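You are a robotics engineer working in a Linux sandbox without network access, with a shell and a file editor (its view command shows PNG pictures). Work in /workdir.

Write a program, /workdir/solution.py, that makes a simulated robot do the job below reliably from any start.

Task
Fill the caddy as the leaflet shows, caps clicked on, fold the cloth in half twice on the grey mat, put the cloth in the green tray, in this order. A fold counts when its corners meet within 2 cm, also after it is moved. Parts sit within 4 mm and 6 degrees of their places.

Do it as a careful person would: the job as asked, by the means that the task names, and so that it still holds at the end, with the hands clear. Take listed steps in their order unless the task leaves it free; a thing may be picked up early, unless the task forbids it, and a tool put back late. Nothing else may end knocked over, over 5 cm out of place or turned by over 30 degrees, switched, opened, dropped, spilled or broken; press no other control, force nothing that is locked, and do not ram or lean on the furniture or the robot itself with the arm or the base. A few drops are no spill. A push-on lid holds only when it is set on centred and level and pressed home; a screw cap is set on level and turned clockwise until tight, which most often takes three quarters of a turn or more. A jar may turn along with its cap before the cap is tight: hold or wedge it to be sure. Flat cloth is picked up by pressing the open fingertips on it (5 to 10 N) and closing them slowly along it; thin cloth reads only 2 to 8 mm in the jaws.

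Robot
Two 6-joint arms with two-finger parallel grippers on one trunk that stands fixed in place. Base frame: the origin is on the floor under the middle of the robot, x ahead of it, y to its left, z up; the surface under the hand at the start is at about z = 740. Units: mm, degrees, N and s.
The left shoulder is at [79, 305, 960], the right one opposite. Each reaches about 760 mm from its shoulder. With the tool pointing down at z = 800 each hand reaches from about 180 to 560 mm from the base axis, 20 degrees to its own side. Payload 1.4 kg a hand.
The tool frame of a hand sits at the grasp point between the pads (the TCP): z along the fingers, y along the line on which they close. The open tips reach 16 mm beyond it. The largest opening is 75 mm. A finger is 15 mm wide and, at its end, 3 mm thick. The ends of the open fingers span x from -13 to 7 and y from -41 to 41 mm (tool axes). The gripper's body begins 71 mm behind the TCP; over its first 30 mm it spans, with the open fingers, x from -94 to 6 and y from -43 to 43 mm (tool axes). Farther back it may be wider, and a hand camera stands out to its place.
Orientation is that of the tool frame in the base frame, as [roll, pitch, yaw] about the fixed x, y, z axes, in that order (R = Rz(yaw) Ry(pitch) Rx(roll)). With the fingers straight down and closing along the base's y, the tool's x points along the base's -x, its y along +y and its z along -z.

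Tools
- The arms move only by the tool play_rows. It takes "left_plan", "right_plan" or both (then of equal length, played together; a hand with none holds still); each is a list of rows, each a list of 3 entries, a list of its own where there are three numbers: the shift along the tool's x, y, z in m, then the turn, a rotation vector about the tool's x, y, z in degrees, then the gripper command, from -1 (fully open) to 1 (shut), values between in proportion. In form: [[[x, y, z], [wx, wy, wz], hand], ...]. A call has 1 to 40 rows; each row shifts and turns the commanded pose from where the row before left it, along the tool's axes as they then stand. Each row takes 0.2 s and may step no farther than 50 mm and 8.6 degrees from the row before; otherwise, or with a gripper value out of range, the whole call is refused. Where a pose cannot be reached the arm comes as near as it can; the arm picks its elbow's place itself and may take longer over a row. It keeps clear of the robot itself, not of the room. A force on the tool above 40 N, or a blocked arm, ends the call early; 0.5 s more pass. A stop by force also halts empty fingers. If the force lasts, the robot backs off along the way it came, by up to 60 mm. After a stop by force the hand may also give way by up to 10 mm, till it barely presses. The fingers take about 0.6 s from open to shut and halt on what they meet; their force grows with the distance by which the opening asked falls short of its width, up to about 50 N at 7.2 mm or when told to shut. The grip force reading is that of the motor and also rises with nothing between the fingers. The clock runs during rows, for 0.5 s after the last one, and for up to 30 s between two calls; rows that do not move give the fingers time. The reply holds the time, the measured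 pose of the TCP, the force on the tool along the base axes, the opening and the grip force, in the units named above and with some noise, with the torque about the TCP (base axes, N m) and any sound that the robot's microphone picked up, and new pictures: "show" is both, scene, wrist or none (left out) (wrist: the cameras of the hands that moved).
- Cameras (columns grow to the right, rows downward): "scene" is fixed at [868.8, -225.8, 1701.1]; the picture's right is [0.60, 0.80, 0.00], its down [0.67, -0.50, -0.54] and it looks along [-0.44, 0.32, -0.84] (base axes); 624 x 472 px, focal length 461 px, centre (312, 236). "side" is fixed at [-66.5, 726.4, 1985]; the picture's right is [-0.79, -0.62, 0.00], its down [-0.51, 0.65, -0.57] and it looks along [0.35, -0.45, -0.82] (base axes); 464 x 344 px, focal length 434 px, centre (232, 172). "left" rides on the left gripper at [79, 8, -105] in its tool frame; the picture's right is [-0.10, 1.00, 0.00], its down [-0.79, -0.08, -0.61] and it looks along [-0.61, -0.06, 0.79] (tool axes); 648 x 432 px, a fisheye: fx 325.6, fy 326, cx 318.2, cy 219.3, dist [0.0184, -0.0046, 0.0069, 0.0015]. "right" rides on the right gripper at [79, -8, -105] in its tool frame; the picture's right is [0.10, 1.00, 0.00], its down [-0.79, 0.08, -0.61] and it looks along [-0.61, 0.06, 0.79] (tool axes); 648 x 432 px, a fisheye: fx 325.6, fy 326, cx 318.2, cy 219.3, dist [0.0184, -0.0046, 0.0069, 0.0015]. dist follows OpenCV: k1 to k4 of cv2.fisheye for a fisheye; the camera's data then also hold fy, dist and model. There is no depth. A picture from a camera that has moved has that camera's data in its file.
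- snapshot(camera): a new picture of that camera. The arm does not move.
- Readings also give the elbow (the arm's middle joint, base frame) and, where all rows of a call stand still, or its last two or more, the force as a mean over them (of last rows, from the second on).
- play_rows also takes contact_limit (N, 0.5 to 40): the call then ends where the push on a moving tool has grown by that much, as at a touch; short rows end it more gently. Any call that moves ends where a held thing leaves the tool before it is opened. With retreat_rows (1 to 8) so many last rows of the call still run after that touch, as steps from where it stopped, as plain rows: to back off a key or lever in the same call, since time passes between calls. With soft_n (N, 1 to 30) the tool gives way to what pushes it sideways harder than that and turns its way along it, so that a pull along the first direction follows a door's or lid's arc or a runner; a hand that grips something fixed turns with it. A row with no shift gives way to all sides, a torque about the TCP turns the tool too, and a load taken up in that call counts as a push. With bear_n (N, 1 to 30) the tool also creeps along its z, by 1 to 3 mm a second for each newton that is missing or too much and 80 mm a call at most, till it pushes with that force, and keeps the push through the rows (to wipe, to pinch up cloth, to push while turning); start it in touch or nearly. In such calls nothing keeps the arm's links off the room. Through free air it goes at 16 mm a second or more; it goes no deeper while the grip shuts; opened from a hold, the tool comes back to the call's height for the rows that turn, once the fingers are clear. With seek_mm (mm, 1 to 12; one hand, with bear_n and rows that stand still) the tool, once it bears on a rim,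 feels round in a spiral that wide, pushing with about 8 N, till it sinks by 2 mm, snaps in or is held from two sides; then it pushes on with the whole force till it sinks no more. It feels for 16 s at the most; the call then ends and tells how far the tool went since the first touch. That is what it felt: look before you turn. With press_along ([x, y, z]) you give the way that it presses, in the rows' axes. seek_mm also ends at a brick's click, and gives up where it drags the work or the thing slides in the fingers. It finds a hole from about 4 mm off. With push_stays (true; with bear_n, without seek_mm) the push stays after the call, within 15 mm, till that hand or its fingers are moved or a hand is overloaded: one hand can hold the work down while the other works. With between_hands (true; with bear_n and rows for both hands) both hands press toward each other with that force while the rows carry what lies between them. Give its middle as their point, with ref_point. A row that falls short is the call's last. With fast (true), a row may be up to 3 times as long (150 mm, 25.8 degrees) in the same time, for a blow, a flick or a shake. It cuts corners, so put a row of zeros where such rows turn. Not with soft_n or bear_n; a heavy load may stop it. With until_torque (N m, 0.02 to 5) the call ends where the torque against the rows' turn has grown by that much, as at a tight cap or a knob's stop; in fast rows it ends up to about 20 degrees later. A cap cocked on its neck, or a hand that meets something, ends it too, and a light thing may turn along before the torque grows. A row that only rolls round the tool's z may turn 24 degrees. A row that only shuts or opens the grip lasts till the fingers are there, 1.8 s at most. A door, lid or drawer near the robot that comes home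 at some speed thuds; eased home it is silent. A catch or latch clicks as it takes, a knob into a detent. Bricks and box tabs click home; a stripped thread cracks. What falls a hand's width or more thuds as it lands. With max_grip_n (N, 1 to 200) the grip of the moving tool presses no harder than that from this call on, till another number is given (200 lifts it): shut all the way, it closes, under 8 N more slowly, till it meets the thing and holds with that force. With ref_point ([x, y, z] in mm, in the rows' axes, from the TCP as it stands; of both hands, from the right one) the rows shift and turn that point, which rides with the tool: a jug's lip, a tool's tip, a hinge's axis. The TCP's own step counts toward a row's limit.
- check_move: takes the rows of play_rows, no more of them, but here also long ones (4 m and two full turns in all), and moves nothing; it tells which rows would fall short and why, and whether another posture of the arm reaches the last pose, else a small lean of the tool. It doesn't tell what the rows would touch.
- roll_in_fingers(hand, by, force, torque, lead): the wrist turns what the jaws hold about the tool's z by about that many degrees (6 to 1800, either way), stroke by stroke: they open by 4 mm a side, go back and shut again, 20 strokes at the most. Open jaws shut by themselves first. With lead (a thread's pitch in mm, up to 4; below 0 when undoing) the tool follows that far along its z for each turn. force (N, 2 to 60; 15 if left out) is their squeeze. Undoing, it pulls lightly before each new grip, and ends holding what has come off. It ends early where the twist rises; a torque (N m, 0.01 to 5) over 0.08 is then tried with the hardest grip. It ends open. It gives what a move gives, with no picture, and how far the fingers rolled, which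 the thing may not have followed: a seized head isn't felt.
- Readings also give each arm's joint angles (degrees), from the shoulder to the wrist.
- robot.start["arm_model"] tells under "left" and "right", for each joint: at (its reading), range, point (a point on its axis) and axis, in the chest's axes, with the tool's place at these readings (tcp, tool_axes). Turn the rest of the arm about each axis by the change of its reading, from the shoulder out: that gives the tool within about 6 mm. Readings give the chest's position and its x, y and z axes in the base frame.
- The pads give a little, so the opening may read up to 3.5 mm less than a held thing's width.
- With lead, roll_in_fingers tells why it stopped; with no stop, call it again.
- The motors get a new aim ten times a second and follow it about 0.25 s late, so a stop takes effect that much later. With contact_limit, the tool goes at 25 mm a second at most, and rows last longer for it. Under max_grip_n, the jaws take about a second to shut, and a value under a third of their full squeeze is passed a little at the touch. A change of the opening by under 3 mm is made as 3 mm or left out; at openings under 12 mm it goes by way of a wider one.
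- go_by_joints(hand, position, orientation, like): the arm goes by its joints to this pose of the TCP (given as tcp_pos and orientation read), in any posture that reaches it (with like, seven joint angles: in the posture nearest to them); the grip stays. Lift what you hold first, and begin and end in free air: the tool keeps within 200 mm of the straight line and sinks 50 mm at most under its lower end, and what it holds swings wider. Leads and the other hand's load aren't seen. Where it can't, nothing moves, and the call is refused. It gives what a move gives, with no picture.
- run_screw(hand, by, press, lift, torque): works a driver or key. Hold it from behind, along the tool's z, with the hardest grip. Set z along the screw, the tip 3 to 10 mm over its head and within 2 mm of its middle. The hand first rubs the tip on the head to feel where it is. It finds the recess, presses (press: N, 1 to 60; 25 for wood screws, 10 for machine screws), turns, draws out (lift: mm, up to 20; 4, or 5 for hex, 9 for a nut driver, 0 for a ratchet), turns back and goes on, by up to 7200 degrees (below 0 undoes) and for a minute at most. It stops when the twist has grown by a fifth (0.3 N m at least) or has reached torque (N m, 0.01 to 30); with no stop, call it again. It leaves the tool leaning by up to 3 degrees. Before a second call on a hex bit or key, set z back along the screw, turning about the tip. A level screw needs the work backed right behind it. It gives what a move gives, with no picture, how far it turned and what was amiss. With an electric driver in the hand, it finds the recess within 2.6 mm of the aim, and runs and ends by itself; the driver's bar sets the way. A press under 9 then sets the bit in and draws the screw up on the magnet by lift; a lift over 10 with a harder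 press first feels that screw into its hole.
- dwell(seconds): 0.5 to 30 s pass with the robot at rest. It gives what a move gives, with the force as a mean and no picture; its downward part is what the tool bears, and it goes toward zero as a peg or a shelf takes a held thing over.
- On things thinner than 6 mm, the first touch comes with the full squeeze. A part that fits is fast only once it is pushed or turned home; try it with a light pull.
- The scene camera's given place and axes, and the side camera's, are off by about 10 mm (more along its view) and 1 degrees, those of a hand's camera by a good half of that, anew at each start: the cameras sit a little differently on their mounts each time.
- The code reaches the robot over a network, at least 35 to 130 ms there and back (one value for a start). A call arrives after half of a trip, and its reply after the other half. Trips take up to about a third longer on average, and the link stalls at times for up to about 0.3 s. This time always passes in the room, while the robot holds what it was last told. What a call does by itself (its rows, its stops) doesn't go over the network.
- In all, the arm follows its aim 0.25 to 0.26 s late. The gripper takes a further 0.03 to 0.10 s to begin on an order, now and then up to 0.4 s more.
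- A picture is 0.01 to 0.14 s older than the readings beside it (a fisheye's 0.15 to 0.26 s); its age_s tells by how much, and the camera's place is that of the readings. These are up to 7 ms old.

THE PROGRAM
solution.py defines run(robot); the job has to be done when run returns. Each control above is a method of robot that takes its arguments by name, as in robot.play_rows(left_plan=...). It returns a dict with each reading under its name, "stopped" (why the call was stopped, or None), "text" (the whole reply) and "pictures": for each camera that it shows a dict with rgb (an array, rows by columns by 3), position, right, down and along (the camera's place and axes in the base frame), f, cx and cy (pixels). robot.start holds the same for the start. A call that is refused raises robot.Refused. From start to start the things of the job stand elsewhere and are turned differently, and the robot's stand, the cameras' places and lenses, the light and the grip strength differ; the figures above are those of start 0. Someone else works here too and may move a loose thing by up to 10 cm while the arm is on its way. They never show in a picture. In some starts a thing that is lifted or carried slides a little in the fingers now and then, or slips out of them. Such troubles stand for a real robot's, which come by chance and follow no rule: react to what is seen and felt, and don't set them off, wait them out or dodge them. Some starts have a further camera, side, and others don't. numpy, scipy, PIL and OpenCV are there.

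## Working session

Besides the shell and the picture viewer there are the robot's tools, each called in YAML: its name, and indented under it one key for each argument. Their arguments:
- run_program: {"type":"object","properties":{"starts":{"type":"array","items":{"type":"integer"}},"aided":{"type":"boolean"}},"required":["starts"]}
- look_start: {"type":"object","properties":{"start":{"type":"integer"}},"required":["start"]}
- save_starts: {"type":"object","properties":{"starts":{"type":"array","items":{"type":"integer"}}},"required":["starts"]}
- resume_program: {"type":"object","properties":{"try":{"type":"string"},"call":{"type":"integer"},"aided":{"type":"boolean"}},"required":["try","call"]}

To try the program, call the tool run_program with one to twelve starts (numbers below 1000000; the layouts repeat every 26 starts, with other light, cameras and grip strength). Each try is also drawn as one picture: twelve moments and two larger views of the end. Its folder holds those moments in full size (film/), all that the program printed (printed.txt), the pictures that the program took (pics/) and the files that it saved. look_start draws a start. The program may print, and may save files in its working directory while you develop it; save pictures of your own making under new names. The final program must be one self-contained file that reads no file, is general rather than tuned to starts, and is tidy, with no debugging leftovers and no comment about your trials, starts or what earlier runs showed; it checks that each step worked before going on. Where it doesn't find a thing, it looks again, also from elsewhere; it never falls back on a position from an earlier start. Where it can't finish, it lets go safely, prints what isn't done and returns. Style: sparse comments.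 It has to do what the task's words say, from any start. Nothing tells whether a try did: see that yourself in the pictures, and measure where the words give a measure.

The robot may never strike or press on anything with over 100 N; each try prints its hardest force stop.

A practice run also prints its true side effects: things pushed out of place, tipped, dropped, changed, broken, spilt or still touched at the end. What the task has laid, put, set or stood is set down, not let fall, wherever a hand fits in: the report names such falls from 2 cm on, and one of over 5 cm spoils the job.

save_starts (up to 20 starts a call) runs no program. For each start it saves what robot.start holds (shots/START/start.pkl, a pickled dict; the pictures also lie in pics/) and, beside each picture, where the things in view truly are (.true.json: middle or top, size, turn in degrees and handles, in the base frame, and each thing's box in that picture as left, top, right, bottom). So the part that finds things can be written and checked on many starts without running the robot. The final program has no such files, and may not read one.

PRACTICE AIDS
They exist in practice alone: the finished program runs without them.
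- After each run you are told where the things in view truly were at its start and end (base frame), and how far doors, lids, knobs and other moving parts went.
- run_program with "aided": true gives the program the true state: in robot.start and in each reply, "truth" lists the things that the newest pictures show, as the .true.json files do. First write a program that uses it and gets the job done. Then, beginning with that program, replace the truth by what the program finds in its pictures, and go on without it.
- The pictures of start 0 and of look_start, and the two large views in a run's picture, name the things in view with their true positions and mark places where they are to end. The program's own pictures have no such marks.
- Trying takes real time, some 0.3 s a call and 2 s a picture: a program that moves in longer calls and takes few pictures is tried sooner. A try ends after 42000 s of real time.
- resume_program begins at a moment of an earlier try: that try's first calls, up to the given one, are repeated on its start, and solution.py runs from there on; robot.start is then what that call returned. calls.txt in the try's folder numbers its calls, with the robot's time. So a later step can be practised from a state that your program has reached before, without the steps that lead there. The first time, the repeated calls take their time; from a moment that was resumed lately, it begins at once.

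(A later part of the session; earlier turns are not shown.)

```bash
cd /workdir && cat uv.sh; ./uv.sh 153 FOLD_ONCE FOLD_AGAIN gripped STOW | cut -c1-220; cat dev/cdbg.py | head -70
```

```text
#!/bin/bash
# uv.sh RUN [tags] : (u,v,z) of c0|c1|c3 against c2
python3 - "$@" <<'PY'
import sys,glob,re,numpy as np
tags=sys.argv[2:] or ['FOLD_AGAIN','STOW']
for d in sorted(glob.glob(f'runs/{sys.argv[1]}_start*'),key=lambda d:int(d.split('start')[1].split('_')[0])):
    out=d.split('start')[1]+':'
    for l in open(d+'/out.txt',errors='ignore').read().split('\n'):
        l=re.sub(r' +',' ',l).strip();w=l.split(' ')[0]
        if w=='VARIANT' and '{}' not in l: out+=' '+re.sub(r"[' :{}]|steps.*?\],?",'',l[8:])
        if w=='FOLD_ONCE': out+=' F1 '+'|'.join(re.sub(' ','',p).rsplit(',',1)[0] for p in l.split('|')[1:3])
        if any(w.startswith(t) for t in tags) and 'SPREAD' in l:
            P=[np.array(p.split(','),float) for p in l.split('|')[1:4]];m=re.search(r'SPREAD (\d+) xy (\d+) top (\S+)',l)
            out+=' %s '%{'FOLD_AGAIN':'F2'}.get(w,w)+'|'.join('%d,%d,%d'%(round((p[0]-p[1])*.707),round((p[0]+p[1])*.707),p[2]) for p in P)+' S%s/%s'%(m[1],m[2])
        if w in('STUCK','Traceback') and not l[-1].isdigit(): out+=' '+l[:44]
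    print(out)
PY
0: h29 F1 -2,-6|-5,8 STUCK the cloth is out of reach fold_again u
1: h29 STUCK stopped in row 1 (left hand): the held
3: h29 F1 -6,-8|-8,1 F2 8,-1,1|-4,5,1|-2,-2,6 S13/13 gripped 6,-1,11|-3,0,1|-5,1,7 S14/11 STOW 13,-4,6|1,4,1|5,6,5 S15/14
4: h29 F1 -8,-10|-10,2 STUCK the cloth is out of reach fold_again u
6: h29 STUCK stopped in row 12 (left hand): the hel
14: h29 F1 -7,-7|-5,5 F2 6,1,3|1,6,2|-1,5,5 S8/8 gripped 1,-1,14|-1,-1,1|-5,1,10 S14/7 STOW 6,-3,8|2,-1,5|-2,5,6 S11/11
15: h29 F1 -4,1|-5,22 F2 11,1,1|-6,15,8|0,6,15 S23/22 gripped 13,-1,1|-4,1,1|-4,1,10 S19/16 STOW 281,-15,0|257,-9,0|272,8,-2 S281/281
18: h29 F1 -4,-8|-7,4 F2 5,-1,3|-8,3,2|-6,1,17 S18/14 gripped 6,-1,0|-8,0,1|0,-1,19 S20/14 STOW 231,-6,4|218,-5,4|230,1,19 S232/231
20: h29 F1 4,-10|-3,-1 F2 -5,-2,3|7,0,4|-6,2,9 S14/14 gripped -2,-1,11|10,-1,0|-5,-1,14 S20/15 STOW 2,1,7|7,-14,-5|0,4,11 S26/20
22: h29 F1 2,-4|-10,5 F2 15,-2,0|-5,6,2|10,3,7 S22/22 gripped 13,5,25|-2,1,1|11,3,23 S29/16 STOW 194,-40,16|91,-95,7|197,-44,22 S203/201
23: h29 F1 -8,2|-10,10 F2 14,-13,0|-12,16,4|0,4,9 S39/39 gripped 8,1,14|-15,16,6|-10,0,3 S29/28 STOW 13,-4,15|-9,21,4|-1,8,10 S35/34
24: h29 F1 -5,-8|-5,5 F2 0,4,4|-3,0,2|-4,1,6 S7/5 gripped 3,0,4|-2,1,1|-3,0,7 S8/6 STOW 4,5,6|1,-1,5|-1,1,7 S8/6
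def _corners(self):
    T = self.robot.truth
    if 'cloth' not in T or 'grey mat' not in T: return None
    m = T['grey mat']['top']; C = (self.mat * flat(m[0], m[1], MAT).inv()).carry(np.array(T['cloth']['own_corners'], float))
    if not hasattr(self, 'c0'): self.c0 = int(np.argmax(C[:, 1] - C[:, 0]))
    return np.roll(C, -self.c0, 0)[::-1 if hasattr(self, 'flipped') else 1]
def _tell(self, tag, seen=None, view=None):
    C = _corners(self); s = ''
    if view is not None: cv2.imwrite('v_%03d_%s.jpg' % (self.robot.n, tag.replace(' ', '-')), view.rgb[..., ::-1])
    if C is None: return log(tag, self.robot.n, seen)
    f = lambda c: '%4.0f,%4.0f,%3.0f|' % tuple(c @ getattr(self, 'turned', np.eye(3))); t = self.robot.truth['cloth']
    if seen is not None: s = 'err ' + ' '.join('%.1f,%.1f' % tuple((p - C[norm(C - p).argmin()])[:2]) for p in np.atleast_2d(seen))
    elif view is not None and tag[:3] in ('nea', 'far', 'end'): s = 'UNSEEN'
    two = norm(C[0] - C[1]) < 150
    log('%-12s %3d c3 %s' % (tag, self.robot.n, f(self.mat.inv().carry(C[3:])[0])), f(C[0] - C[2 if two else 3]), *((f(C[1] - C[2]), f(C[3] - C[2]), 'SPREAD %.0f xy %.0f' % (max(norm(p - q) for p, q in combinations(C, 2)), max(norm((p - q)[:2]) for p, q in combinations(C, 2)))) if two else (f(C[1] - C[2]), '%.0f %.0f' % (norm(C[0] - C[1]), norm(C[2] - C[3])))),
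        'top %.0f' % (t['top_z'] - MAT), '%.1f %.1f' % (self.left.opening, self.right.opening), s)
def _fingers(self, arm, way):
    T = arm.tool(); f = T.carry(fingertip(T.R) + np.array([[0, 1, 0], [0, -1, 0]]) * arm.opening / 2); f = f[np.argsort(f @ way)]
    if arm.opening > 15:
        self._f0 = f; C = _corners(self)
        if C is not None: log('     pin', *[(np.array([way, np.cross(UP, way)]) @ (f[1] - c)).round() for c in C if norm(c - f[0]) < 50][:2])
    else: log('     pinch', arm.side, 'tilt %.0f z %.1f %.1f -> %.1f inner slid %.1f opening %.1f' % (np.degrees(np.arccos(-T.R[2, 2])), *(self._f0[:, 2] - MAT), f[0, 2] - MAT, (f[1] - self._f0[1]) @ way, arm.opening))
Motion.tell, Motion.fingers, Motion.corners = _tell, _fingers, _corners
_K = {}
def K(name, default): return _K.get(name, default)
def pick_variant():
    V = eval(open('/workdir/tmp/variants').read()); k = 0
    while True:
        try: os.mkdir('/workdir/tmp/lock/%d' % k); break
        except FileExistsError: k += 1
    _K.update(V[k % len(V)]); log('VARIANT', _K)

def _say(self, tag, arm, corner, way):
    C = _corners(self)
    if C is None: return
    F = np.array([way, np.cross(UP, way), UP]); C = (C[[2, 1, 0, 3] if norm(C[0] - C[1]) < 150 else [3, 0]] - corner) @ F.T
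    T = arm.tool(); f = T.carry(fingertip(T.R) + np.array([[0, 1, 0], [0, -1, 0]]) * arm.opening / 2); f = (f[np.argsort(f @ way)] - corner) @ F.T
    log('.%-6s' % tag, '%.0f %.0f %.1f %.1f #' % (*f[0], f[1, 2]), '|'.join('%.0f %.0f %.0f' % tuple(c) for c in C), arm.opening)
Motion.say = _say
def _trial(b):
    arm = b.right; corner, edges = b.stack; depth = K('depth', 42); way = -unit(sum(edges)); b.shot('x'); C = b.corners(); corner = level(C[2])
    say = lambda tag: (cv2.imwrite('v_%03d_%s.jpg' % (b.robot.n, tag), b.look(arm).rgb[..., ::-1]), b.say(tag, arm, corner, way))
    out = 5 - min((C - corner) @ way); arm.facing = -1
    tool = b.astride(arm, corner, way, -1, depth, 4, out)
    b.hover(arm, tool, depth + out); say('before'); b.scoop(arm, tool, way, 4)
    b.carry({arm: [arm.tool().shifted(22 * UP + 5 * way), b.holding(arm, level(arm.grasp + 15 * way, MAT + 50), way)]}, 12); say('up')
    if b.corners()[:, 2].min() < MAT + 25: raise Stuck('missed')
    spot = level(arm.grasp + 280 * way)
    b.carry({arm: [b.holding(arm, spot - back * way + up * UP, way) for back, up in [(245, 125), (190, 230), (170, 200), (130, 160), (80, 105), (35, 45), (15, 22)]]}, 12)
    b.unroll({arm: (spot, way)}, depth, 4, 3); corner = spot; say('free')
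Folder.trial = _trial
def _rear(self, tag, hinges, picture=False):
    for arm, (spot, way) in hinges.items():
        if picture: cv2.imwrite('v_%03d_%s-%s.jpg' % (self.robot.n, tag, arm.side), self.look(arm).rgb[..., ::-1])
        C = _corners(self)
        if C is None: return
        lo, hi = (2, 3) if len(hinges) == 1 else (3, 0) if arm is self.left else (2, 1)
        F = np.array([way, np.cross(UP, way), UP]); f = arm.tool().carry(TIP + np.array([[0, 1, 0], [0, -1, 0]]) * arm.opening / 2); f = f[np.argmin(f @ way)]
        a, c = F @ (f - level(C[lo])), F @ (C[hi] - level(C[lo]))
        log('@c%d %s f%.0f,%.0f t%.0f,%.0f' % (hi, tag, a[0], a[2], c[0], c[2]) + (' v%.0f' % c[1] if tag == 'up' else ''))
Motion.rear = _rear
```

```bash
cd /workdir && for s in 1 6 20 3; do echo "== $s"; grep -vE '^@|^\s*$' runs/153_start$s/out.txt | sed -E 's/ +/ /g' | grep -E 'site|pin|inset|STUCK|laid|far l' | head -11 | cut -c1-150; done; cat t72.py; python3 t72.py 146
```

```text
== 1
 STUCK the bottle has moved 9
 site [-30. -8.] 6 right
 pin [30. -3.]
 pinch left tilt 30 z -1.9 -0.6 -> 1.2 inner slid 6.0 opening 1.0
 pin [32. -3.]
 pinch right tilt 2 z -1.8 -0.3 -> -0.6 inner slid -0.7 opening 2.3
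 pin [26. -5.]
 pinch left tilt 31 z -2.5 -1.0 -> -1.4 inner slid -1.0 opening 2.2
 insets [23. 21.] [ 23. -16.] span 279
far left 88 c3 9, 126, 1| -130, -16,237| -100, 32,246| 264 307 top 247 2.0 2.0 UNSEEN
far left 91 c3 -6, 128, 1| -187, -28,165| -156, 14,178| 269 306 top 179 2.0 2.0 err 1.7,1.7
== 6
 site [15. 7.] 0 left
 pin [28. -3.]
 pinch left tilt 15 z -1.6 1.0 -> 0.9 inner slid 1.8 opening 1.4
 pin [31. -2.]
 pinch right tilt 7 z 1.3 1.6 -> 1.6 inner slid 3.1 opening 1.9
 insets [ 21. -20.] [22. 26.] span 271
STUCK stopped in row 12 (left hand): the held thing left the tool; the commanded pose is now the measured one spread carry follow play
== 20
 site [15. -8.] 0 right
 pin [29. -5.]
 pinch left tilt 20 z 1.6 2.8 -> 2.1 inner slid 0.2 opening 0.0
 pin [34. -3.]
 pinch right tilt 11 z -1.1 0.7 -> 0.2 inner slid 2.6 opening 2.6
 pin [27. -5.]
 pinch left tilt 2 z 0.7 1.9 -> 2.1 inner slid 0.3 opening 0.0
 pin [31. -6.]
 pinch left tilt 4 z -0.2 3.1 -> 1.4 inner slid -5.6 opening 2.0
 insets [30. 21.] [23. -8.] span 284
far left 97 c3 55, 130, 1| -130, -5,232| -115, 29,232| 275 308 top 247 2.0 2.6 err 2.2,-0.6
== 3
 site [ 0. -8.] 0 left
 pin [28. -2.]
 pinch left tilt 4 z -2.0 0.5 -> 0.5 inner slid 3.3 opening 2.0
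 pin [31. 2.]
 pinch right tilt 5 z -1.9 0.6 -> 0.5 inner slid 2.9 opening 2.2
 insets [ 19. -22.] [26. 21.] span 275
far left 37 c3 44, 151, 1| -130, -26,238| -124, 7,250| 275 307 top 251 2.0 2.0 err 1.1,1.8
far left 40 c3 -9, 151, 1| -187, -31,168| -183, 5,179| 273 308 top 180 2.0 2.0 err 4.4,0.2
far left 43 c3 -9, 151, 1| -79, -24, 66| -92, 8, 77| 276 308 top 78 2.0 2.0 err 3.0,0.3
laid6 49 c3 -9, 151, 1| -21, -21, 10| -34, 11, 22| 275 307 top 23 2.0 2.0 
 pin [25. 2.] [35. 5.]
import glob,re,sys
rows=[]
for d in glob.glob('runs/1[45][0-9]_start*'):
    r=int(d[5:8])
    if r<int(sys.argv[1]): continue
    t=open(d+'/out.txt',errors='ignore').read();i=t.find('\nlaid')
    if i<0: continue
    P=re.findall(r'end left .*? ([\d.]+) [\d.]+ err (\S+)\n +pinch left tilt (\d+) z (\S+) (\S+) -> \S+ inner slid (\S+) opening (\S+)',t[:i]);I=re.findall(r'insets \[(.*?)\]',t)
    L=re.search(r'laid\d+ .*?\| *(\S+), *(\S+), *(\S+)\|',t[i:]);F=re.search(r'opened .*?\| *(\S+), *(\S+), *(\S+)\|',t)
    if not P or not F or not L: continue
    a=[float(x) for x in I[-1].split()];p=P[-1]
    rows.append(((a[0]**2+a[1]**2)**.5,'%s n%d w%.0f t%s z%s,%s sl%s op%s in%.0f,%.0f lz%s F%s,%s'%(d[5:].replace('_start','/'),len(P),float(p[0]),*p[2:],*a,L.group(3),F.group(1),F.group(2))))
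rows.sort()
for k in range(0,len(rows),2): print(' || '.join('%.0f %-62s'%r for r in rows[k:k+2]))
28 148/5 n1 w34 t6 z-1.9,0.9 sl1.3 op4.1 in26,-10 lz15 F-7,-11    || 28 150/14 n1 w34 t1 z-0.2,0.5 sl2.8 op2.0 in20,-20 lz8 F-6,-9    
28 149/22 n1 w34 t2 z-0.6,0.2 sl1.3 op1.6 in21,-19 lz14 F-3,-10   || 28 152/24 n1 w34 t2 z-0.4,0.5 sl1.0 op1.6 in19,-21 lz11 F-6,-8   
29 146/3 n1 w34 t4 z-2.0,0.6 sl2.2 op1.7 in17,-23 lz12 F-4,-9     || 29 146/14 n1 w34 t2 z-0.3,0.5 sl2.4 op1.6 in20,-21 lz10 F0,-9    
29 147/14 n1 w34 t2 z-0.0,0.9 sl3.3 op2.0 in20,-21 lz11 F-7,-10   || 29 148/15 n1 w34 t5 z-2.1,0.7 sl3.3 op2.2 in19,-22 lz12 F0,-14   
29 149/24 n1 w34 t2 z-0.8,-0.0 sl1.7 op1.6 in19,-22 lz11 F-5,-7   || 29 151/24 n1 w34 t2 z-0.6,0.3 sl1.7 op1.6 in19,-22 lz9 F-6,-8    
30 146/4 n1 w34 t2 z-0.8,-0.1 sl2.7 op2.1 in21,-21 lz9 F11,-20    || 30 147/8 n1 w34 t2 z0.4,1.1 sl2.6 op2.6 in21,-21 lz8 F-7,-7      
30 149/4 n1 w34 t2 z-0.9,-0.4 sl2.2 op2.5 in21,-21 lz12 F-3,-8    || 30 150/18 n1 w34 t2 z-0.8,0.0 sl2.2 op1.9 in21,-21 lz9 F-3,-12   
30 152/30 n1 w34 t2 z-0.2,0.4 sl2.5 op1.6 in21,-21 lz9 F-6,-7     || 30 150/3 n1 w42 t4 z-1.7,0.7 sl3.3 op2.0 in20,-22 lz11 F-6,-11   
30 151/15 n1 w34 t4 z-2.2,0.5 sl3.4 op2.2 in19,-23 lz10 F-5,2     || 30 148/23 n2 w38 t5 z-1.9,0.8 sl4.0 op1.9 in26,15 lz6 F4,-9      
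30 149/18 n1 w34 t2 z-0.6,0.2 sl2.4 op1.9 in21,-22 lz10 F-8,-11   || 30 150/22 n1 w34 t2 z-0.8,0.5 sl2.0 op1.6 in22,-21 lz11 F-4,-9   
30 150/4 n1 w34 t2 z-0.6,0.2 sl1.8 op2.1 in21,-22 lz10 F-3,-9     || 30 152/14 n1 w34 t2 z-0.7,0.3 sl2.9 op2.2 in21,-22 lz10 F-6,-8   
30 147/3 n1 w34 t4 z-2.8,-0.2 sl2.6 op2.2 in20,-23 lz9 F-6,-11    || 30 149/13 n1 w34 t1 z0.4,0.9 sl2.2 op2.0 in20,-23 lz9 F-7,-10    
30 151/3 n1 w46 t5 z-1.5,0.9 sl3.1 op2.0 in20,-23 lz10 F-6,-8     || 30 152/3 n1 w46 t5 z-1.9,0.6 sl2.5 op2.2 in20,-23 lz9 F-8,-8     
31 149/15 n1 w34 t5 z-2.1,0.8 sl3.6 op1.8 in19,-24 lz15 F1,-13    || 31 147/10 n1 w34 t2 z0.1,0.9 sl2.6 op1.6 in22,-22 lz9 F-6,-9     
31 147/13 n1 w34 t1 z1.0,1.5 sl3.0 op1.7 in22,-22 lz9 F-5,-8      || 31 151/14 n1 w34 t2 z-0.8,0.2 sl4.1 op1.6 in22,-22 lz10 F-5,-8   
31 151/22 n1 w34 t2 z-0.5,0.4 sl2.0 op2.3 in22,-22 lz8 F-7,-6     || 31 152/40 n1 w34 t2 z-0.1,0.9 sl1.8 op1.6 in22,-22 lz6 F-2,-4    
31 146/0 n1 w34 t7 z-1.0,1.2 sl5.3 op1.7 in23,-21 lz16 F1,-4      || 31 147/11 n1 w34 t2 z1.3,2.0 sl2.7 op1.8 in21,-23 lz11 F-6,-8    
31 147/12 n1 w34 t2 z1.0,1.5 sl3.1 op1.6 in21,-23 lz10 F-3,-8     || 31 148/13 n1 w34 t1 z0.6,1.1 sl3.1 op2.0 in21,-23 lz12 F-7,-10   
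31 148/4 n1 w34 t2 z-0.9,-0.3 sl2.3 op2.3 in21,-23 lz10 F-5,-7    || 31 151/18 n1 w34 t2 z-0.8,0.2 sl2.8 op1.9 in21,-23 lz11 F-6,-9   
31 151/4 n1 w34 t2 z-0.9,-0.4 sl2.5 op1.7 in21,-23 lz11 F-4,-9    || 31 152/29 n1 w42 t5 z-1.9,0.9 sl2.8 op1.7 in20,-24 lz10 F-9,-7   
31 151/5 n1 w46 t7 z-1.4,0.9 sl3.1 op3.0 in25,-19 lz11 F-8,-8     || 32 146/12 n1 w34 t2 z0.5,1.2 sl2.6 op1.6 in22,-23 lz7 F-9,-9     
32 148/22 n1 w34 t2 z-0.9,0.3 sl3.0 op2.7 in22,-23 lz10 F-5,-9    || 32 150/12 n1 w34 t2 z1.0,1.7 sl2.1 op1.6 in22,-23 lz9 F-6,-9     
32 150/24 n1 w34 t2 z-0.7,0.2 sl2.9 op2.4 in20,-25 lz20 F-3,2     || 33 151/1 n3 w46 t36 z-2.2,-0.5 sl6.3 op1.7 in23,23 lz15 F-6,-10  
33 148/18 n1 w34 t2 z-0.9,-0.0 sl2.5 op1.9 in22,-24 lz10 F-7,-9   || 33 149/1 n2 w38 t36 z-2.8,-1.3 sl0.9 op2.5 in25,22 lz3 F13,-1    
33 149/2 n2 w54 t21 z0.1,0.8 sl1.6 op2.2 in22,25 lz8 F-15,-18     || 33 148/0 n1 w34 t7 z-1.0,1.3 sl6.1 op1.9 in26,-21 lz22 F0,-8     
35 148/2 n2 w38 t21 z-0.2,0.6 sl-0.2 op2.2 in24,26 lz5 F-9,-10    || 36 147/1 n1 w34 t30 z-2.2,-0.8 sl6.1 op1.6 in34,-11 lz9 F1,-13   
37 149/20 n1 w38 t6 z-0.3,2.6 sl3.1 op2.6 in36,-7 lz5 F-6,-32     || 37 150/2 n3 w46 t21 z0.5,0.9 sl4.3 op1.6 in25,27 lz11 F-3,-13    
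38 146/5 n2 w38 t8 z0.2,0.9 sl1.4 op3.7 in30,23 lz8 F-10,-4       || 39 150/0 n1 w34 t11 z-0.6,1.7 sl6.1 op1.9 in27,-28 lz31 F-3,0    
40 149/0 n1 w34 t11 z-0.9,1.3 sl7.2 op1.9 in28,-28 lz30 F-3,0     || 42 151/0 n1 w34 t11 z-0.9,1.2 sl8.4 op2.1 in27,-32 lz34 F-4,1    
42 151/23 n1 w42 t5 z-2.2,0.3 sl3.0 op2.4 in27,-32 lz10 F1,4      || 43 149/23 n1 w42 t5 z-2.2,0.4 sl2.4 op1.9 in27,-33 lz8 F-3,-1    
```

```bash
cd /workdir && python3 - <<'E'
import json,glob,numpy as np
for s in range(26):
    T={}
    for f in glob.glob(f'shots/{s}/pics/*.true.json')+glob.glob(f'shots/{s}/*.true.json'):
        j=json.load(open(f)); j=j if isinstance(j,list) else j.get('things',j)
        for t in j: T[t['name']]=t
    if 'cloth' not in T: print(s,'none'); continue
    m=np.array(T['grey mat']['top'][:2]); C=np.array(T['cloth']['own_corners'])[:,:2]; k=np.argmax(C[:,1]-C[:,0]); C=np.roll(C,-k,0)
    d=C[0]-C[1]; tr=T['green tray']; 
    print(s,'mat',m.round(),'NL',(C[0]-m).round(),'NR',(C[1]-m).round(),'yaw %.0f'%(np.degrees(np.arctan2(d[1],d[0]))-90),'absNL',C[0].round(),'absNR',C[1].round(),'tray',(np.array((tr.get('top') or tr.get('middle'))[:2])-m).round())
E
```

```text
  File "<stdin>", line 9, in <module>
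KeyError: 'green tray'
```

```bash
cd /workdir && cat > t77.py <<'E'
import json,glob,numpy as np
for s in range(26):
    T={}
    for f in glob.glob(f'shots/{s}/pics/*.true.json')+glob.glob(f'shots/{s}/*.true.json'):
        j=json.load(open(f)); j=j if isinstance(j,list) else j.get('things',j)
        for t in j: T[t['name']]=t
    if 'cloth' not in T: print(s,'none'); continue
    m=np.array(T['grey mat']['top'][:2]); C=np.array(T['cloth']['own_corners'])[:,:2]; k=np.argmax(C[:,1]-C[:,0]); C=np.roll(C,-k,0)
    d=C[0]-C[1]; tr=[v for k,v in T.items() if 'tray' in k][0]
    print(s,'mat',m.round(),'NL',(C[0]-m).round(),'NR',(C[1]-m).round(),'yaw %.0f'%(np.degrees(np.arctan2(d[1],d[0]))-90),'abs',C[0].round(),C[1].round(),'tray',(np.array((tr.get('top') or tr.get('middle'))[:2])-m).round())
E
python3 t77.py | sed -E 's/ +/ /g; s/\.//g'
```

```text
0 mat [484 45] NL [-211 124] NR [-172 -179] yaw 7 abs [273 169] [ 312 -134] tray [ 105 -321]
1 mat [ 584 -255] NL [-151 122] NR [ -93 -178] yaw 11 abs [ 433 -133] [ 491 -433] tray [ 70 -333]
2 mat [484 -5] NL [-181 106] NR [-151 -197] yaw 6 abs [303 101] [ 333 -202] tray [ 118 -316]
3 mat [484 -5] NL [-191 97] NR [-133 -203] yaw 11 abs [293 92] [ 351 -208] tray [ 196 -322]
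4 mat [484 45] NL [-143 144] NR [-108 -160] yaw 7 abs [341 189] [ 376 -115] tray [ 178 -319]
5 mat [ 434 -105] NL [-189 147] NR [-152 -157] yaw 7 abs [245 42] [ 282 -262] tray [ 191 -295]
6 mat [434 -5] NL [-195 144] NR [-158 -160] yaw 7 abs [239 139] [ 276 -165] tray [ 71 -331]
7 mat [484 -55] NL [-153 116] NR [-121 -188] yaw 6 abs [331 61] [ 363 -243] tray [ 49 -307]
8 mat [484 45] NL [-122 163] NR [-136 -142] yaw -3 abs [362 208] [348 -97] tray [ 98 -334]
9 mat [484 -5] NL [-181 141] NR [-177 -164] yaw 1 abs [303 136] [ 307 -169] tray [ 175 -328]
10 mat [484 -5] NL [-139 134] NR [ -98 -169] yaw 8 abs [345 129] [ 386 -174] tray [ 192 -314]
11 mat [484 -5] NL [-181 159] NR [-179 -147] yaw 0 abs [303 154] [ 305 -152] tray [ 179 -317]
12 mat [534 95] NL [-171 132] NR [-134 -171] yaw 7 abs [363 227] [400 -76] tray [ 161 -318]
13 mat [484 45] NL [-182 104] NR [-151 -200] yaw 6 abs [302 149] [ 333 -155] tray [ 104 -300]
14 mat [484 -55] NL [-122 125] NR [-114 -180] yaw 2 abs [362 70] [ 370 -235] tray [ 231 -343]
15 mat [484 -55] NL [-200 107] NR [-175 -197] yaw 5 abs [284 52] [ 309 -252] tray [ 157 -331]
16 mat [ 434 -105] NL [-153 113] NR [ -88 -186] yaw 12 abs [281 8] [ 346 -291] tray [ 209 -296]
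17 mat [484 -55] NL [-147 101] NR [ -79 -197] yaw 13 abs [337 46] [ 405 -252] tray [ 65 -327]
18 mat [584 -5] NL [-171 132] NR [-134 -171] yaw 7 abs [413 127] [ 450 -176] tray [ 175 -334]
19 mat [484 -5] NL [-162 92] NR [ -91 -205] yaw 13 abs [322 87] [ 393 -210] tray [ 163 -317]
20 mat [434 -55] NL [-220 106] NR [-156 -192] yaw 12 abs [214 51] [ 278 -247] tray [ 158 -325]
21 mat [484 -55] NL [-129 111] NR [ -98 -193] yaw 6 abs [355 56] [ 386 -248] tray [ 224 -317]
22 mat [ 534 -105] NL [-126 149] NR [ -83 -154] yaw 8 abs [408 44] [ 451 -259] tray [ 75 -338]
23 mat [ 484 -105] NL [-215 118] NR [-180 -185] yaw 7 abs [269 13] [ 304 -290] tray [ 111 -311]
24 mat [ 434 -105] NL [-119 115] NR [ -94 -189] yaw 5 abs [315 10] [ 340 -294] tray [ 210 -319]
25 mat [484 -55] NL [-171 161] NR [-129 -142] yaw 8 abs [313 106] [ 355 -197] tray [ 128 -310]
```

```bash
cd /workdir && for s in 15 23 24; do echo "== $s"; sed -E 's/ +/ /g' runs/153_start$s/out.txt | sed -n '/site/,/FOLD_ONCE/p' | grep -vE '^far| at |^above' | sed -E 's/c3 [-0-9, ]+\|//' | cut -c1-110 | tr '\n' ';'; echo; done; ls runs/153_start15 | head -40 | tr '\n' ' '
```

```text
== 15
 site [-15. 7.] 0 left;end left 14  -308, -15, 0| -307, -31, 0| 305 289 top 16 33.2 75.0 err -0.5,-1.9; pin [28. -5.]; pinch left tilt 4 z -2.1 0.6 -> 0.8 inner slid 3.5 opening 1.8;end right 24  -281, -40, 7| -307, -31, 0| 282 292 top 17 1.8 40.9 err -0.7,0.4; pin [32. 1.]; pinch right tilt 4 z -1.3 0.8 -> 0.7 inner slid 2.2 opening 2.4; insets [ 19. -23.] [26. 21.] span 273;laid6 48  -24, -18, 11| -28, 18, 6| 272 308 top 18 1.5 2.2 ;@c0 laid f-30,7 t-30,12;@c1 laid f-32,6 t-32,7;@c0 open f-28,6 t-7,18;@c1 open f-28,6 t-20,14;@c0 iron f-9,3 t-0,1;@c1 iron f-8,1 t-20,14;@c0 up f-10,44 t-2,12 v3;@c1 up f-7,44 t-20,14 v11;opened 55  -4, 1,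 11| -5, 22, 13| 287 308 top 18 41.6 42.0 ; c30 [ 2. -2.] outmost [3. 3.] top [-3. 4.] [-2. 3.];FOLD_ONCE 61  -4, 1, 11| -5, 22, 13| 287 308 top 18 74.6 42.0 ;
== 23
 site [ 0. -8.] 10 right;end left 14  -307, -25, -2| -305, -42, 0| 305 288 top 16 32.6 74.9 err -1.0,-0.3; pin [28. -4.]; pinch left tilt 2 z -0.1 0.8 -> 0.5 inner slid 2.6 opening 0.0;end right 24  -304, -28, -2| -305, -42, 0| 303 289 top 17 0.0 37.0 err -0.6,-0.5; pin [33. -1.]; pinch right tilt 1 z 0.6 0.9 -> 0.8 inner slid 1.5 opening 1.9;end left 34  -304, -28, -2| -281, -21, 0| 286 289 top 16 33.1 1.9 err -2.0,-1.0; pin [26. -2.]; pinch left tilt 3 z -2.3 0.7 -> 0.7 inner slid 2.5 opening 1.7; insets [29. 17.] [ 18. -23.] span 269;laid6 56  -18, -24, 3| -34, 14, 4| 267 307 top 21 1.4 1.9 ;@c0 laid f-31,6 t-30,4;@c1 laid f-36,6 t-36,5;@c0 open f-27,7 t-8,16;@c1 open f-32,6 t-28,14;@c0 iron f-12,2 t-1,1;@c1 iron f-8,1 t-10,2;@c0 up f-13,38 t-3,10 v8;@c1 up f-11,43 t-14,12 v3;opened 62  -8, 2, 9| -10, 10, 11| 299 307 top 21 42.5 41.8 ; c30 [ 3. -1.] outmost [7. 3.] top [-2. 5.] [-3. 8.];FOLD_ONCE 68  -8, 2, 9| -10, 10, 11| 299 307 top 21 42.5 74.9 ;
== 24
 site [15. 7.] 2 right;end left 46  -308, -22, 0| -306, -39, 2| 305 288 top 16 32.8 75.2 err -0.4,-1.0; pin [27. -2.]; pinch left tilt 1 z -0.9 -0.0 -> 0.3 inner slid 0.1 opening 1.2;end right 55  -303, -26, 0| -306, -39, 2| 301 288 top 16 0.8 36.8 err -0.7,-0.5; pin [33. -1.]; pinch right tilt 4 z -0.5 1.6 -> 1.1 inner slid 2.9 opening 2.8;end left 65  -303, -26, 0| -281, -16, 3| 282 288 top 16 32.8 2.4 err -1.7,0.6; pin [25. -3.]; pinch left tilt 2 z -0.7 0.2 -> 0.0 inner slid 1.4 opening 2.0; insets [31. 18.] [ 18. -20.] span 281;laid6 87  -20, -17, 10| -27, 18, 5| 274 308 top 18 2.0 2.4 ;@c0 laid f-25,7 t-26,11;@c1 laid f-32,7 t-32,6;@c0 open f-24,6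 t-8,10;@c1 open f-30,6 t-23,13;@c0 iron f-8,2 t-8,1;@c1 iron f-6,3 t-5,1;@c0 up f-9,43 t-9,12 v-3;@c1 up f-6,46 t-7,9 v-1;opened 93  -5, -8, 11| -5, 5, 8| 295 308 top 12 41.6 42.0 ; c30 [ 3. -2.] outmost [ 0. -1.] top [-8. -2.] [-9. -3.];FOLD_ONCE 99  -5, -8, 11| -5, 5, 8| 295 308 top 12 41.6 74.8 ;
calls.txt ck_135_fold-again_246.5.pkl ck_248_stow_505.8.pkl ck_61_fold-once_138.8.pkl film film.png log.pkl out.txt pics printed.txt s_061_fold_once.png s_135_fold_again.png s_248_stow.png solution.py states.pkl text.txt v_014_end-left.jpg v_024_end-right.jpg v_035_far-left.jpg v_036_far-right.jpg v_038_far-left.jpg v_039_far-right.jpg v_041_far-left.jpg v_042_far-right.jpg v_059_above.jpg v_099_end-left.jpg v_108_raised.jpg v_128_up-left.jpg v_133_above.jpg v_153_stack.jpg v_164_lifted.jpg v_174_aslant.jpg v_178_above.jpg v_192_above.jpg v_208_above.jpg v_221_above.jpg v_233_above.jpg 
```

```bash
cd /workdir && ./cv.sh 2 '153_start15/s_061*' '153_start15/v_133*' '153_start15/v_042*' '153_start24/v_*far-right*' >/dev/null; python3 -c "
import cv2;a=cv2.imread('tmp/a.png');print(a.shape)"; cat cv.sh
```

```text
(900, 600, 3)
#!/bin/bash
# cv.sh cols globs... : montage of scene crops (round the cloth) and wrist pictures
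python3 - "$@" <<'PY'
import glob,cv2,sys,numpy as np
from mont import mont
F=[f for g in sys.argv[2:] for f in sorted(glob.glob('runs/'+g),key=lambda f:(f.split('/')[1],f.split('/')[-1][2:]))];ims=[]
for f in F:
    im=cv2.imread(f)
    if '/s_' in f:
        b,g,r=np.moveaxis(im.astype(float),-1,0);n,_,st,c=cv2.connectedComponentsWithStats(np.uint8((b>1.5*r)&(b>1.1*g)&(b>40)));k=1+st[1:,4].argmax() if n>1 else 0;w=int(max(st[k,2],st[k,3],90)*.7)
        x,y=int(st[k,0]+st[k,2]/2),int(st[k,1]+st[k,3]/2);im=cv2.resize(cv2.copyMakeBorder(im,w,w,w,w,0)[y:y+2*w,x:x+2*w],(300,300),interpolation=cv2.INTER_CUBIC)
    else: im=cv2.resize(im[0:400,124:524],(300,300))
    ims.append(np.uint8(255*(im/255.)**.8))
mont(ims,int(sys.argv[1]),'tmp/a.png',1,[f[5:8]+'.'+f.split('/')[1].split('start')[1]+f.split('/')[-1][1:-4] for f in F])
PY
```

View /workdir/tmp/a.png

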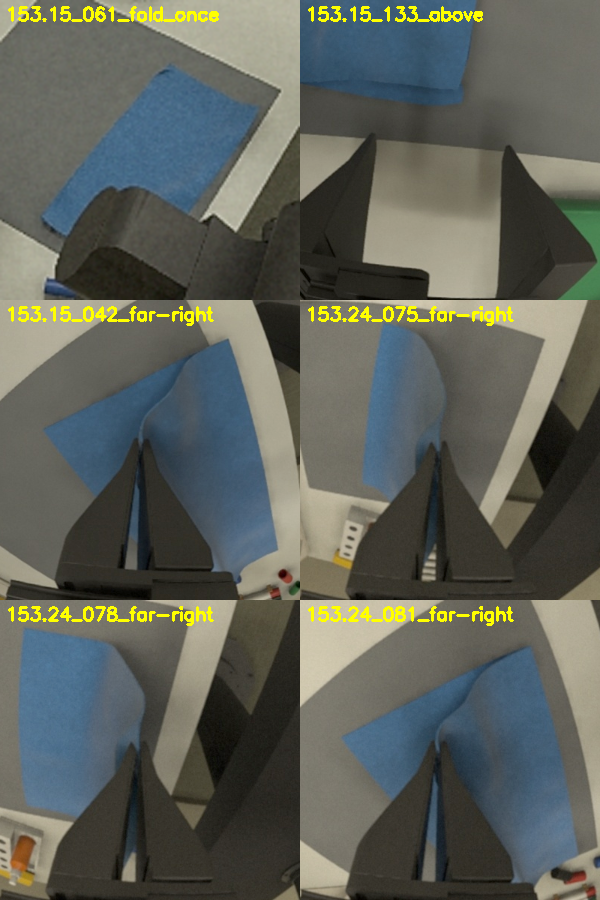

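```bash
cd /workdir && cat > t78.py <<'E'
# openings between pinch and laid, fold 1
import glob,re,sys,off,numpy as np
rows=[]
for d in glob.glob('runs/1[4-9][0-9]_start*'):
    r=int(d[5:8])
    if r<int(sys.argv[1]): continue
    t=open(d+'/out.txt',errors='ignore').read();i=t.find('insets')
    if i<0: continue
    j=t.find('\nlaid');bad=j<0;j=len(t) if bad else j
    n0=int(re.findall(r'\nend \w+ +(\d+)',t[:j])[-1])
    R={n:x for n,_,_,x in off.load(d+'/log.pkl')}
    for s in('left','right'):
        w=[R[n][s+'_grip_width'] for n in range(n0,n0+22) if n in R and s+'_grip_width' in R[n]];w=[x for x in w if x<9]
        if len(w)>2 and (bad or np.median(w)<1.65): rows.append('%s %s %s '%(d[5:].replace('_start','/'),s[0],'BAD' if bad else '')+' '.join('%.0f'%(10*x) for x in w))
print('\n'.join(sorted(rows)))
E
python3 t78.py 146
```

```text
146/12 l  16 16 16 16 16 16 16 16 16 16 16 16 16 16 16 16 16 16 16 16 16 16
146/14 l  16 16 16 16 16 16 16 16 16 16 16 16 16 16 16 16 16 16 16 16
147/1 l  14 14 14 14 14 14 14 14 14 14 14 13 13 13 13 13 13 13 13 13 13 13
147/10 l  16 16 16 16 16 16 16 16 16 16 16 16 16 16 16 16 16 16 16
147/12 l  16 16 16 16 16 16 16 16 16 16 16 16 16 16 16 16 16 16 16 16 16
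147/8 l  16 16 16 16 16 16 16 16 16 16 16 16 16 16 16 16 16 16 16 16 16 16
148/18 l  15 15 15 15 15 15 15 15 15 15 15 15 15 15 15 15 15 15 15 15 15 15
148/20 l BAD 20 12 9 9 9 9 9 9 9 9 9 9
148/20 r BAD 20 20 20 20 20 20 20 20 17 17 17 17 17 17 17 17 17
148/22 l  16 16 16 16 16 16 16 16 16 16 16 16 16 16 16 16 16 16 16 16 16 16
148/4 l  15 15 15 15 15 15 15 15 15 15 15 15 15 15 15 15 15 15 15 15 15 15
149/15 l  18 18 18 18 18 18 18 18 18 15 15 15 15 15 15 15 15 15 15 15 15 15
149/18 l  15 15 15 15 15 15 15 15 15 15 15 15 15 15 15 15 15 15 15 15
149/22 l  16 16 16 16 16 16 16 16 16 16 16 16 16 16 16 16 16 16 16 16 16 16
149/24 l  16 16 16 16 16 16 16 16 16 16 16 16 16 16 16 16 16 16 16 16 16 16
149/4 l  15 15 15 15 15 15 15 15 15 15 15 15 15 15 15 15 15 15 15 15 15
149/5 l BAD 30 28 28 28 28 28 28 28 28 28 28 28 44 28
149/5 r BAD 23 23 23 23 23 23 23 23 23 23 23 23 23 23 23 23 23 23 25 25
150/12 l  16 16 16 16 16 16 16 16 16 16 16 16 16 16 16 16 16 16 16 16 16
150/18 l  15 15 15 15 15 15 15 15 15 15 15 15 15 15 15 15 15 15 15 15 15 15
150/2 l  16 16 16 16 16 16 16 16 16 16 16 16 16 16 16 16
150/22 l  16 16 16 16 16 16 16 16 16 16 16 16 16 16 16 16 16 16 16 16 16
150/5 l BAD 16 16 16 16 16 16 16 16 16 16 16 16 16
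150/5 r BAD 23 23 23 23 23 23 23 23 23 23 23 23 23 23 23 23 23 23 23 23 23 23
151/1 r  18 18 18 18 18 18 18 17 16 16 16 16 16 16 16 16 16 16 16 16
151/14 l  16 16 16 16 16 16 16 16 16 16 16 16 16 16 16 16 16 16 16
151/20 l BAD 17 17 17 17 17 17 17 17 17 17 17 17 17 17 17 17 17
151/20 r BAD 17 17 17 17 17 17 17 17 17 17 17 17 17
151/24 l  16 16 16 16 16 16 16 16 16 16 16 16 16 16 16 16 16 16 16 16 16 16
152/12 r  20 20 20 16 16 16 16 16 16 16 12 12 12 12 12
152/13 r  14 10 10 10 10 10 10 10 10 10 10 10 10 10
152/24 l  16 16 16 16 16 16 16 16 16 16 16 16 16 16 16 16 16 16 16 16 16 16
152/30 l  16 16 16 16 16 16 16 16 16 16 16 16 16 16 16 16 16 16 16 16 16 16
152/4 l  15 15 15 15 15 15 15 15 15 15 15 15 15 13 13 13 13 13 13 13 13 13
152/4 r  17 17 17 15 13 13 13 15 15 15 13 13 13
152/40 l  16 16 16 16 16 16 16 16 16 16 16 16 16 16 16 16 16 16 16 16 16 16
153/1 l BAD 22 20 20 20 20 20 20 20 20 20 20 20 20 20 10 0
153/1 r BAD 21 21 21 21 21 21 21 21 20 20 20 20 20 20 20 20 20 20 20 20 20 20
153/15 l  18 18 18 18 18 18 18 18 18 18 15 15 15 15 15 15 15 15 15 15 15 15
153/18 l  15 15 15 15 15 15 15 15 15 15 15 15 15 15 15 15 15 15 15 15 15 15
153/22 l  16 16 16 16 16 16 16 16 16 16 16 16 16 16 16 16 16 16 16 16 16 16
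153/23 l  17 17 17 14 14 14 14 14 14 14 14 14 14 14 14 14 14
153/6 l BAD 12 12 12 12 12 12 12 0
153/6 r BAD 19 19 19 19
```

```bash
cd /workdir && cp src/m_cloth.py dev/old17_m_cloth.txt && cp src/l_pinch.py dev/old17_l_pinch.txt && PYTHONPATH=. python3 - <<'E'
from ed import *
f='src/m_cloth.py'
sub(f,'''        self.carry({arm: [tool] for arm, tool in tools.items()}, free=False)
        for arm, tool in tools.items():
            self.settle(arm, (tool * Pose(TIP)).p, TIP, 1.5, 2)
''','''        persist(self.carry, {arm: [tool] for arm, tool in tools.items()}, free=False)
        for arm, tool in tools.items():
            persist(self.settle, arm, (tool * Pose(TIP)).p, TIP, 1.5, 2)
''')
sub(f,'''        self.carry(poses(np.inf, -2), 6, wide)
''','''        persist(self.carry, poses(np.inf, -2, -2), 6, wide)
''')
sub(f,"K('combs', ((12, 9), (4, 9))) if layers > 1 else ((12, 0),):","K('combs', ((14, 9), (8, 9))) if layers > 1 else K('comb1', ((19, 0), (12, 0))):")
sub(f,'''        self.carry(poses(short, 38), 12, free=False)
''','''        for arm in hinges:
            self.rise(arm)
''')
sub(f,"if arm.opening > HELD}\n","if arm.opening > HELD + .15}\n")
sub(f,"K('deep', (35, 46, 48))","K('deep', (35, 39, 46))")
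sub(f,'''        for depth, force in zip(K('d', (6, 9, 12, 16)), (3.5, 6, 8, 8)):
            spot = corner - depth * out
            self.hover(arm, grip(spot, 70), 70)
''','''        for depth, force in zip(K('d', (8, 11, 14, 17)), K('fn', (3.5, 6, 8, 8))):
            self.hover(arm, grip(corner - depth * out, 70), 70)
''')
sub(f,'''            width = 56 if outmost is None else np.clip(26 + 2.83 * max(edges @ (outmost - spot)), 50, 72)
''','''            outmost = corner if outmost is None else outmost
            spot = corner - (depth + np.clip((outmost - corner) @ out / 3 - 1, 0, 4)) * out
            width = np.clip(26 + 2.83 * max(edges @ (outmost - spot)), 50, 72)
''')
f='src/l_pinch.py'
sub(f,'''def level(spot''','''def persist(move, *args, **options):
    """Goes on with a move during which the cloth may leave the fingers."""
    for _ in range(3):
        with suppress(Slipped):
            return move(*args, **options)


def level(spot''')
E
cat dev/full.py; cat sm.sh cad.py | head -50
```

```text
def run(robot):
    robot = Rec(robot); t0 = time.time()
    try:
        pick_variant()
        b = restore(Job, robot) if robot.start['clock'] > 1 else Job(robot); stage = getattr(b, 'step', 0)
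        for k, name in enumerate(K('steps', ['survey', 'fill', 'fold_once', 'fold_again', 'stow'])):
            if k < stage: continue
            getattr(b, name)(); b.clear_off(); b.shot(name); b.step = k + 1
            if k > 1: b.tell(name.upper())
            checkpoint(b, name.replace('_', '-'))
    except Stuck as e: log('STUCK', e); print('STUCK', e); b.give_up()
    except Exception: print(traceback.format_exc()[-300:]); log(traceback.format_exc())
    print('calls', robot.n, 'real %.0f' % (time.time() - t0))
#!/bin/bash
# sm.sh RUN : short summary of the logs of a run
for d in runs/$1_start*; do echo "== $d"; grep -a "STUCK\|JUMP\|BRING\|^stand\|Error\|^[a-z ]* [2-9] [0-9]*$" $d/out.txt | cut -c1-${2:-110} | head -${3:-12}; echo "snap at: $(grep -a 'press.* 1$' $d/out.txt | awk '{print $2}' | tr '\n' ' ') last: $(grep -a ^checkpoint $d/out.txt | tail -1)"; done
# cad.py RUN : true offsets of the parts in the caddy's frame at the end (aided runs)
from off import *
for d in sorted(glob.glob(f'runs/{sys.argv[1]}_start*')):
    T={}
    for n,_,_,r in load(d+'/log.pkl'):
        if len(sys.argv)>2 and n>int(sys.argv[2]): break
        for t in r.get('truth') or []: T[t['name']]=t
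    c=T['marker caddy'];P=flat(*c['centre'][:2],740,c['yaw']).inv();s=''
    for name,seat in [(i+' marker',HOLES[i]) for i in INKS]+[('board eraser',POCKET),('board spray bottle',RING)]:
        m=P.carry(np.array([T[name]['centre']],float))[0]-seat; s+=' %.1f,%.1f/%s'%(m[0],m[1],T[name].get('tilt')) if norm(m[:2])<20 else ' -'
    print(d.split('start')[1],s)
```

```bash
cd /workdir && PYTHONPATH=. python3 - <<'E'
from ed import *
sub('src/l_pinch.py','np.linspace(13, width, len(paths[arm]) - 1)','np.linspace(max(arm.opening, 13), width, len(paths[arm]) - 1)')
sub('dev/full.py',"log('STUCK', e);","log('STUCK', e, *[f.name for f in traceback.extract_tb(e.__traceback__)][1:]);")
E
./var.sh none "[dict(), dict(d=(11,14,17))]" dbg cdbg full
```

```text
(no output)
```

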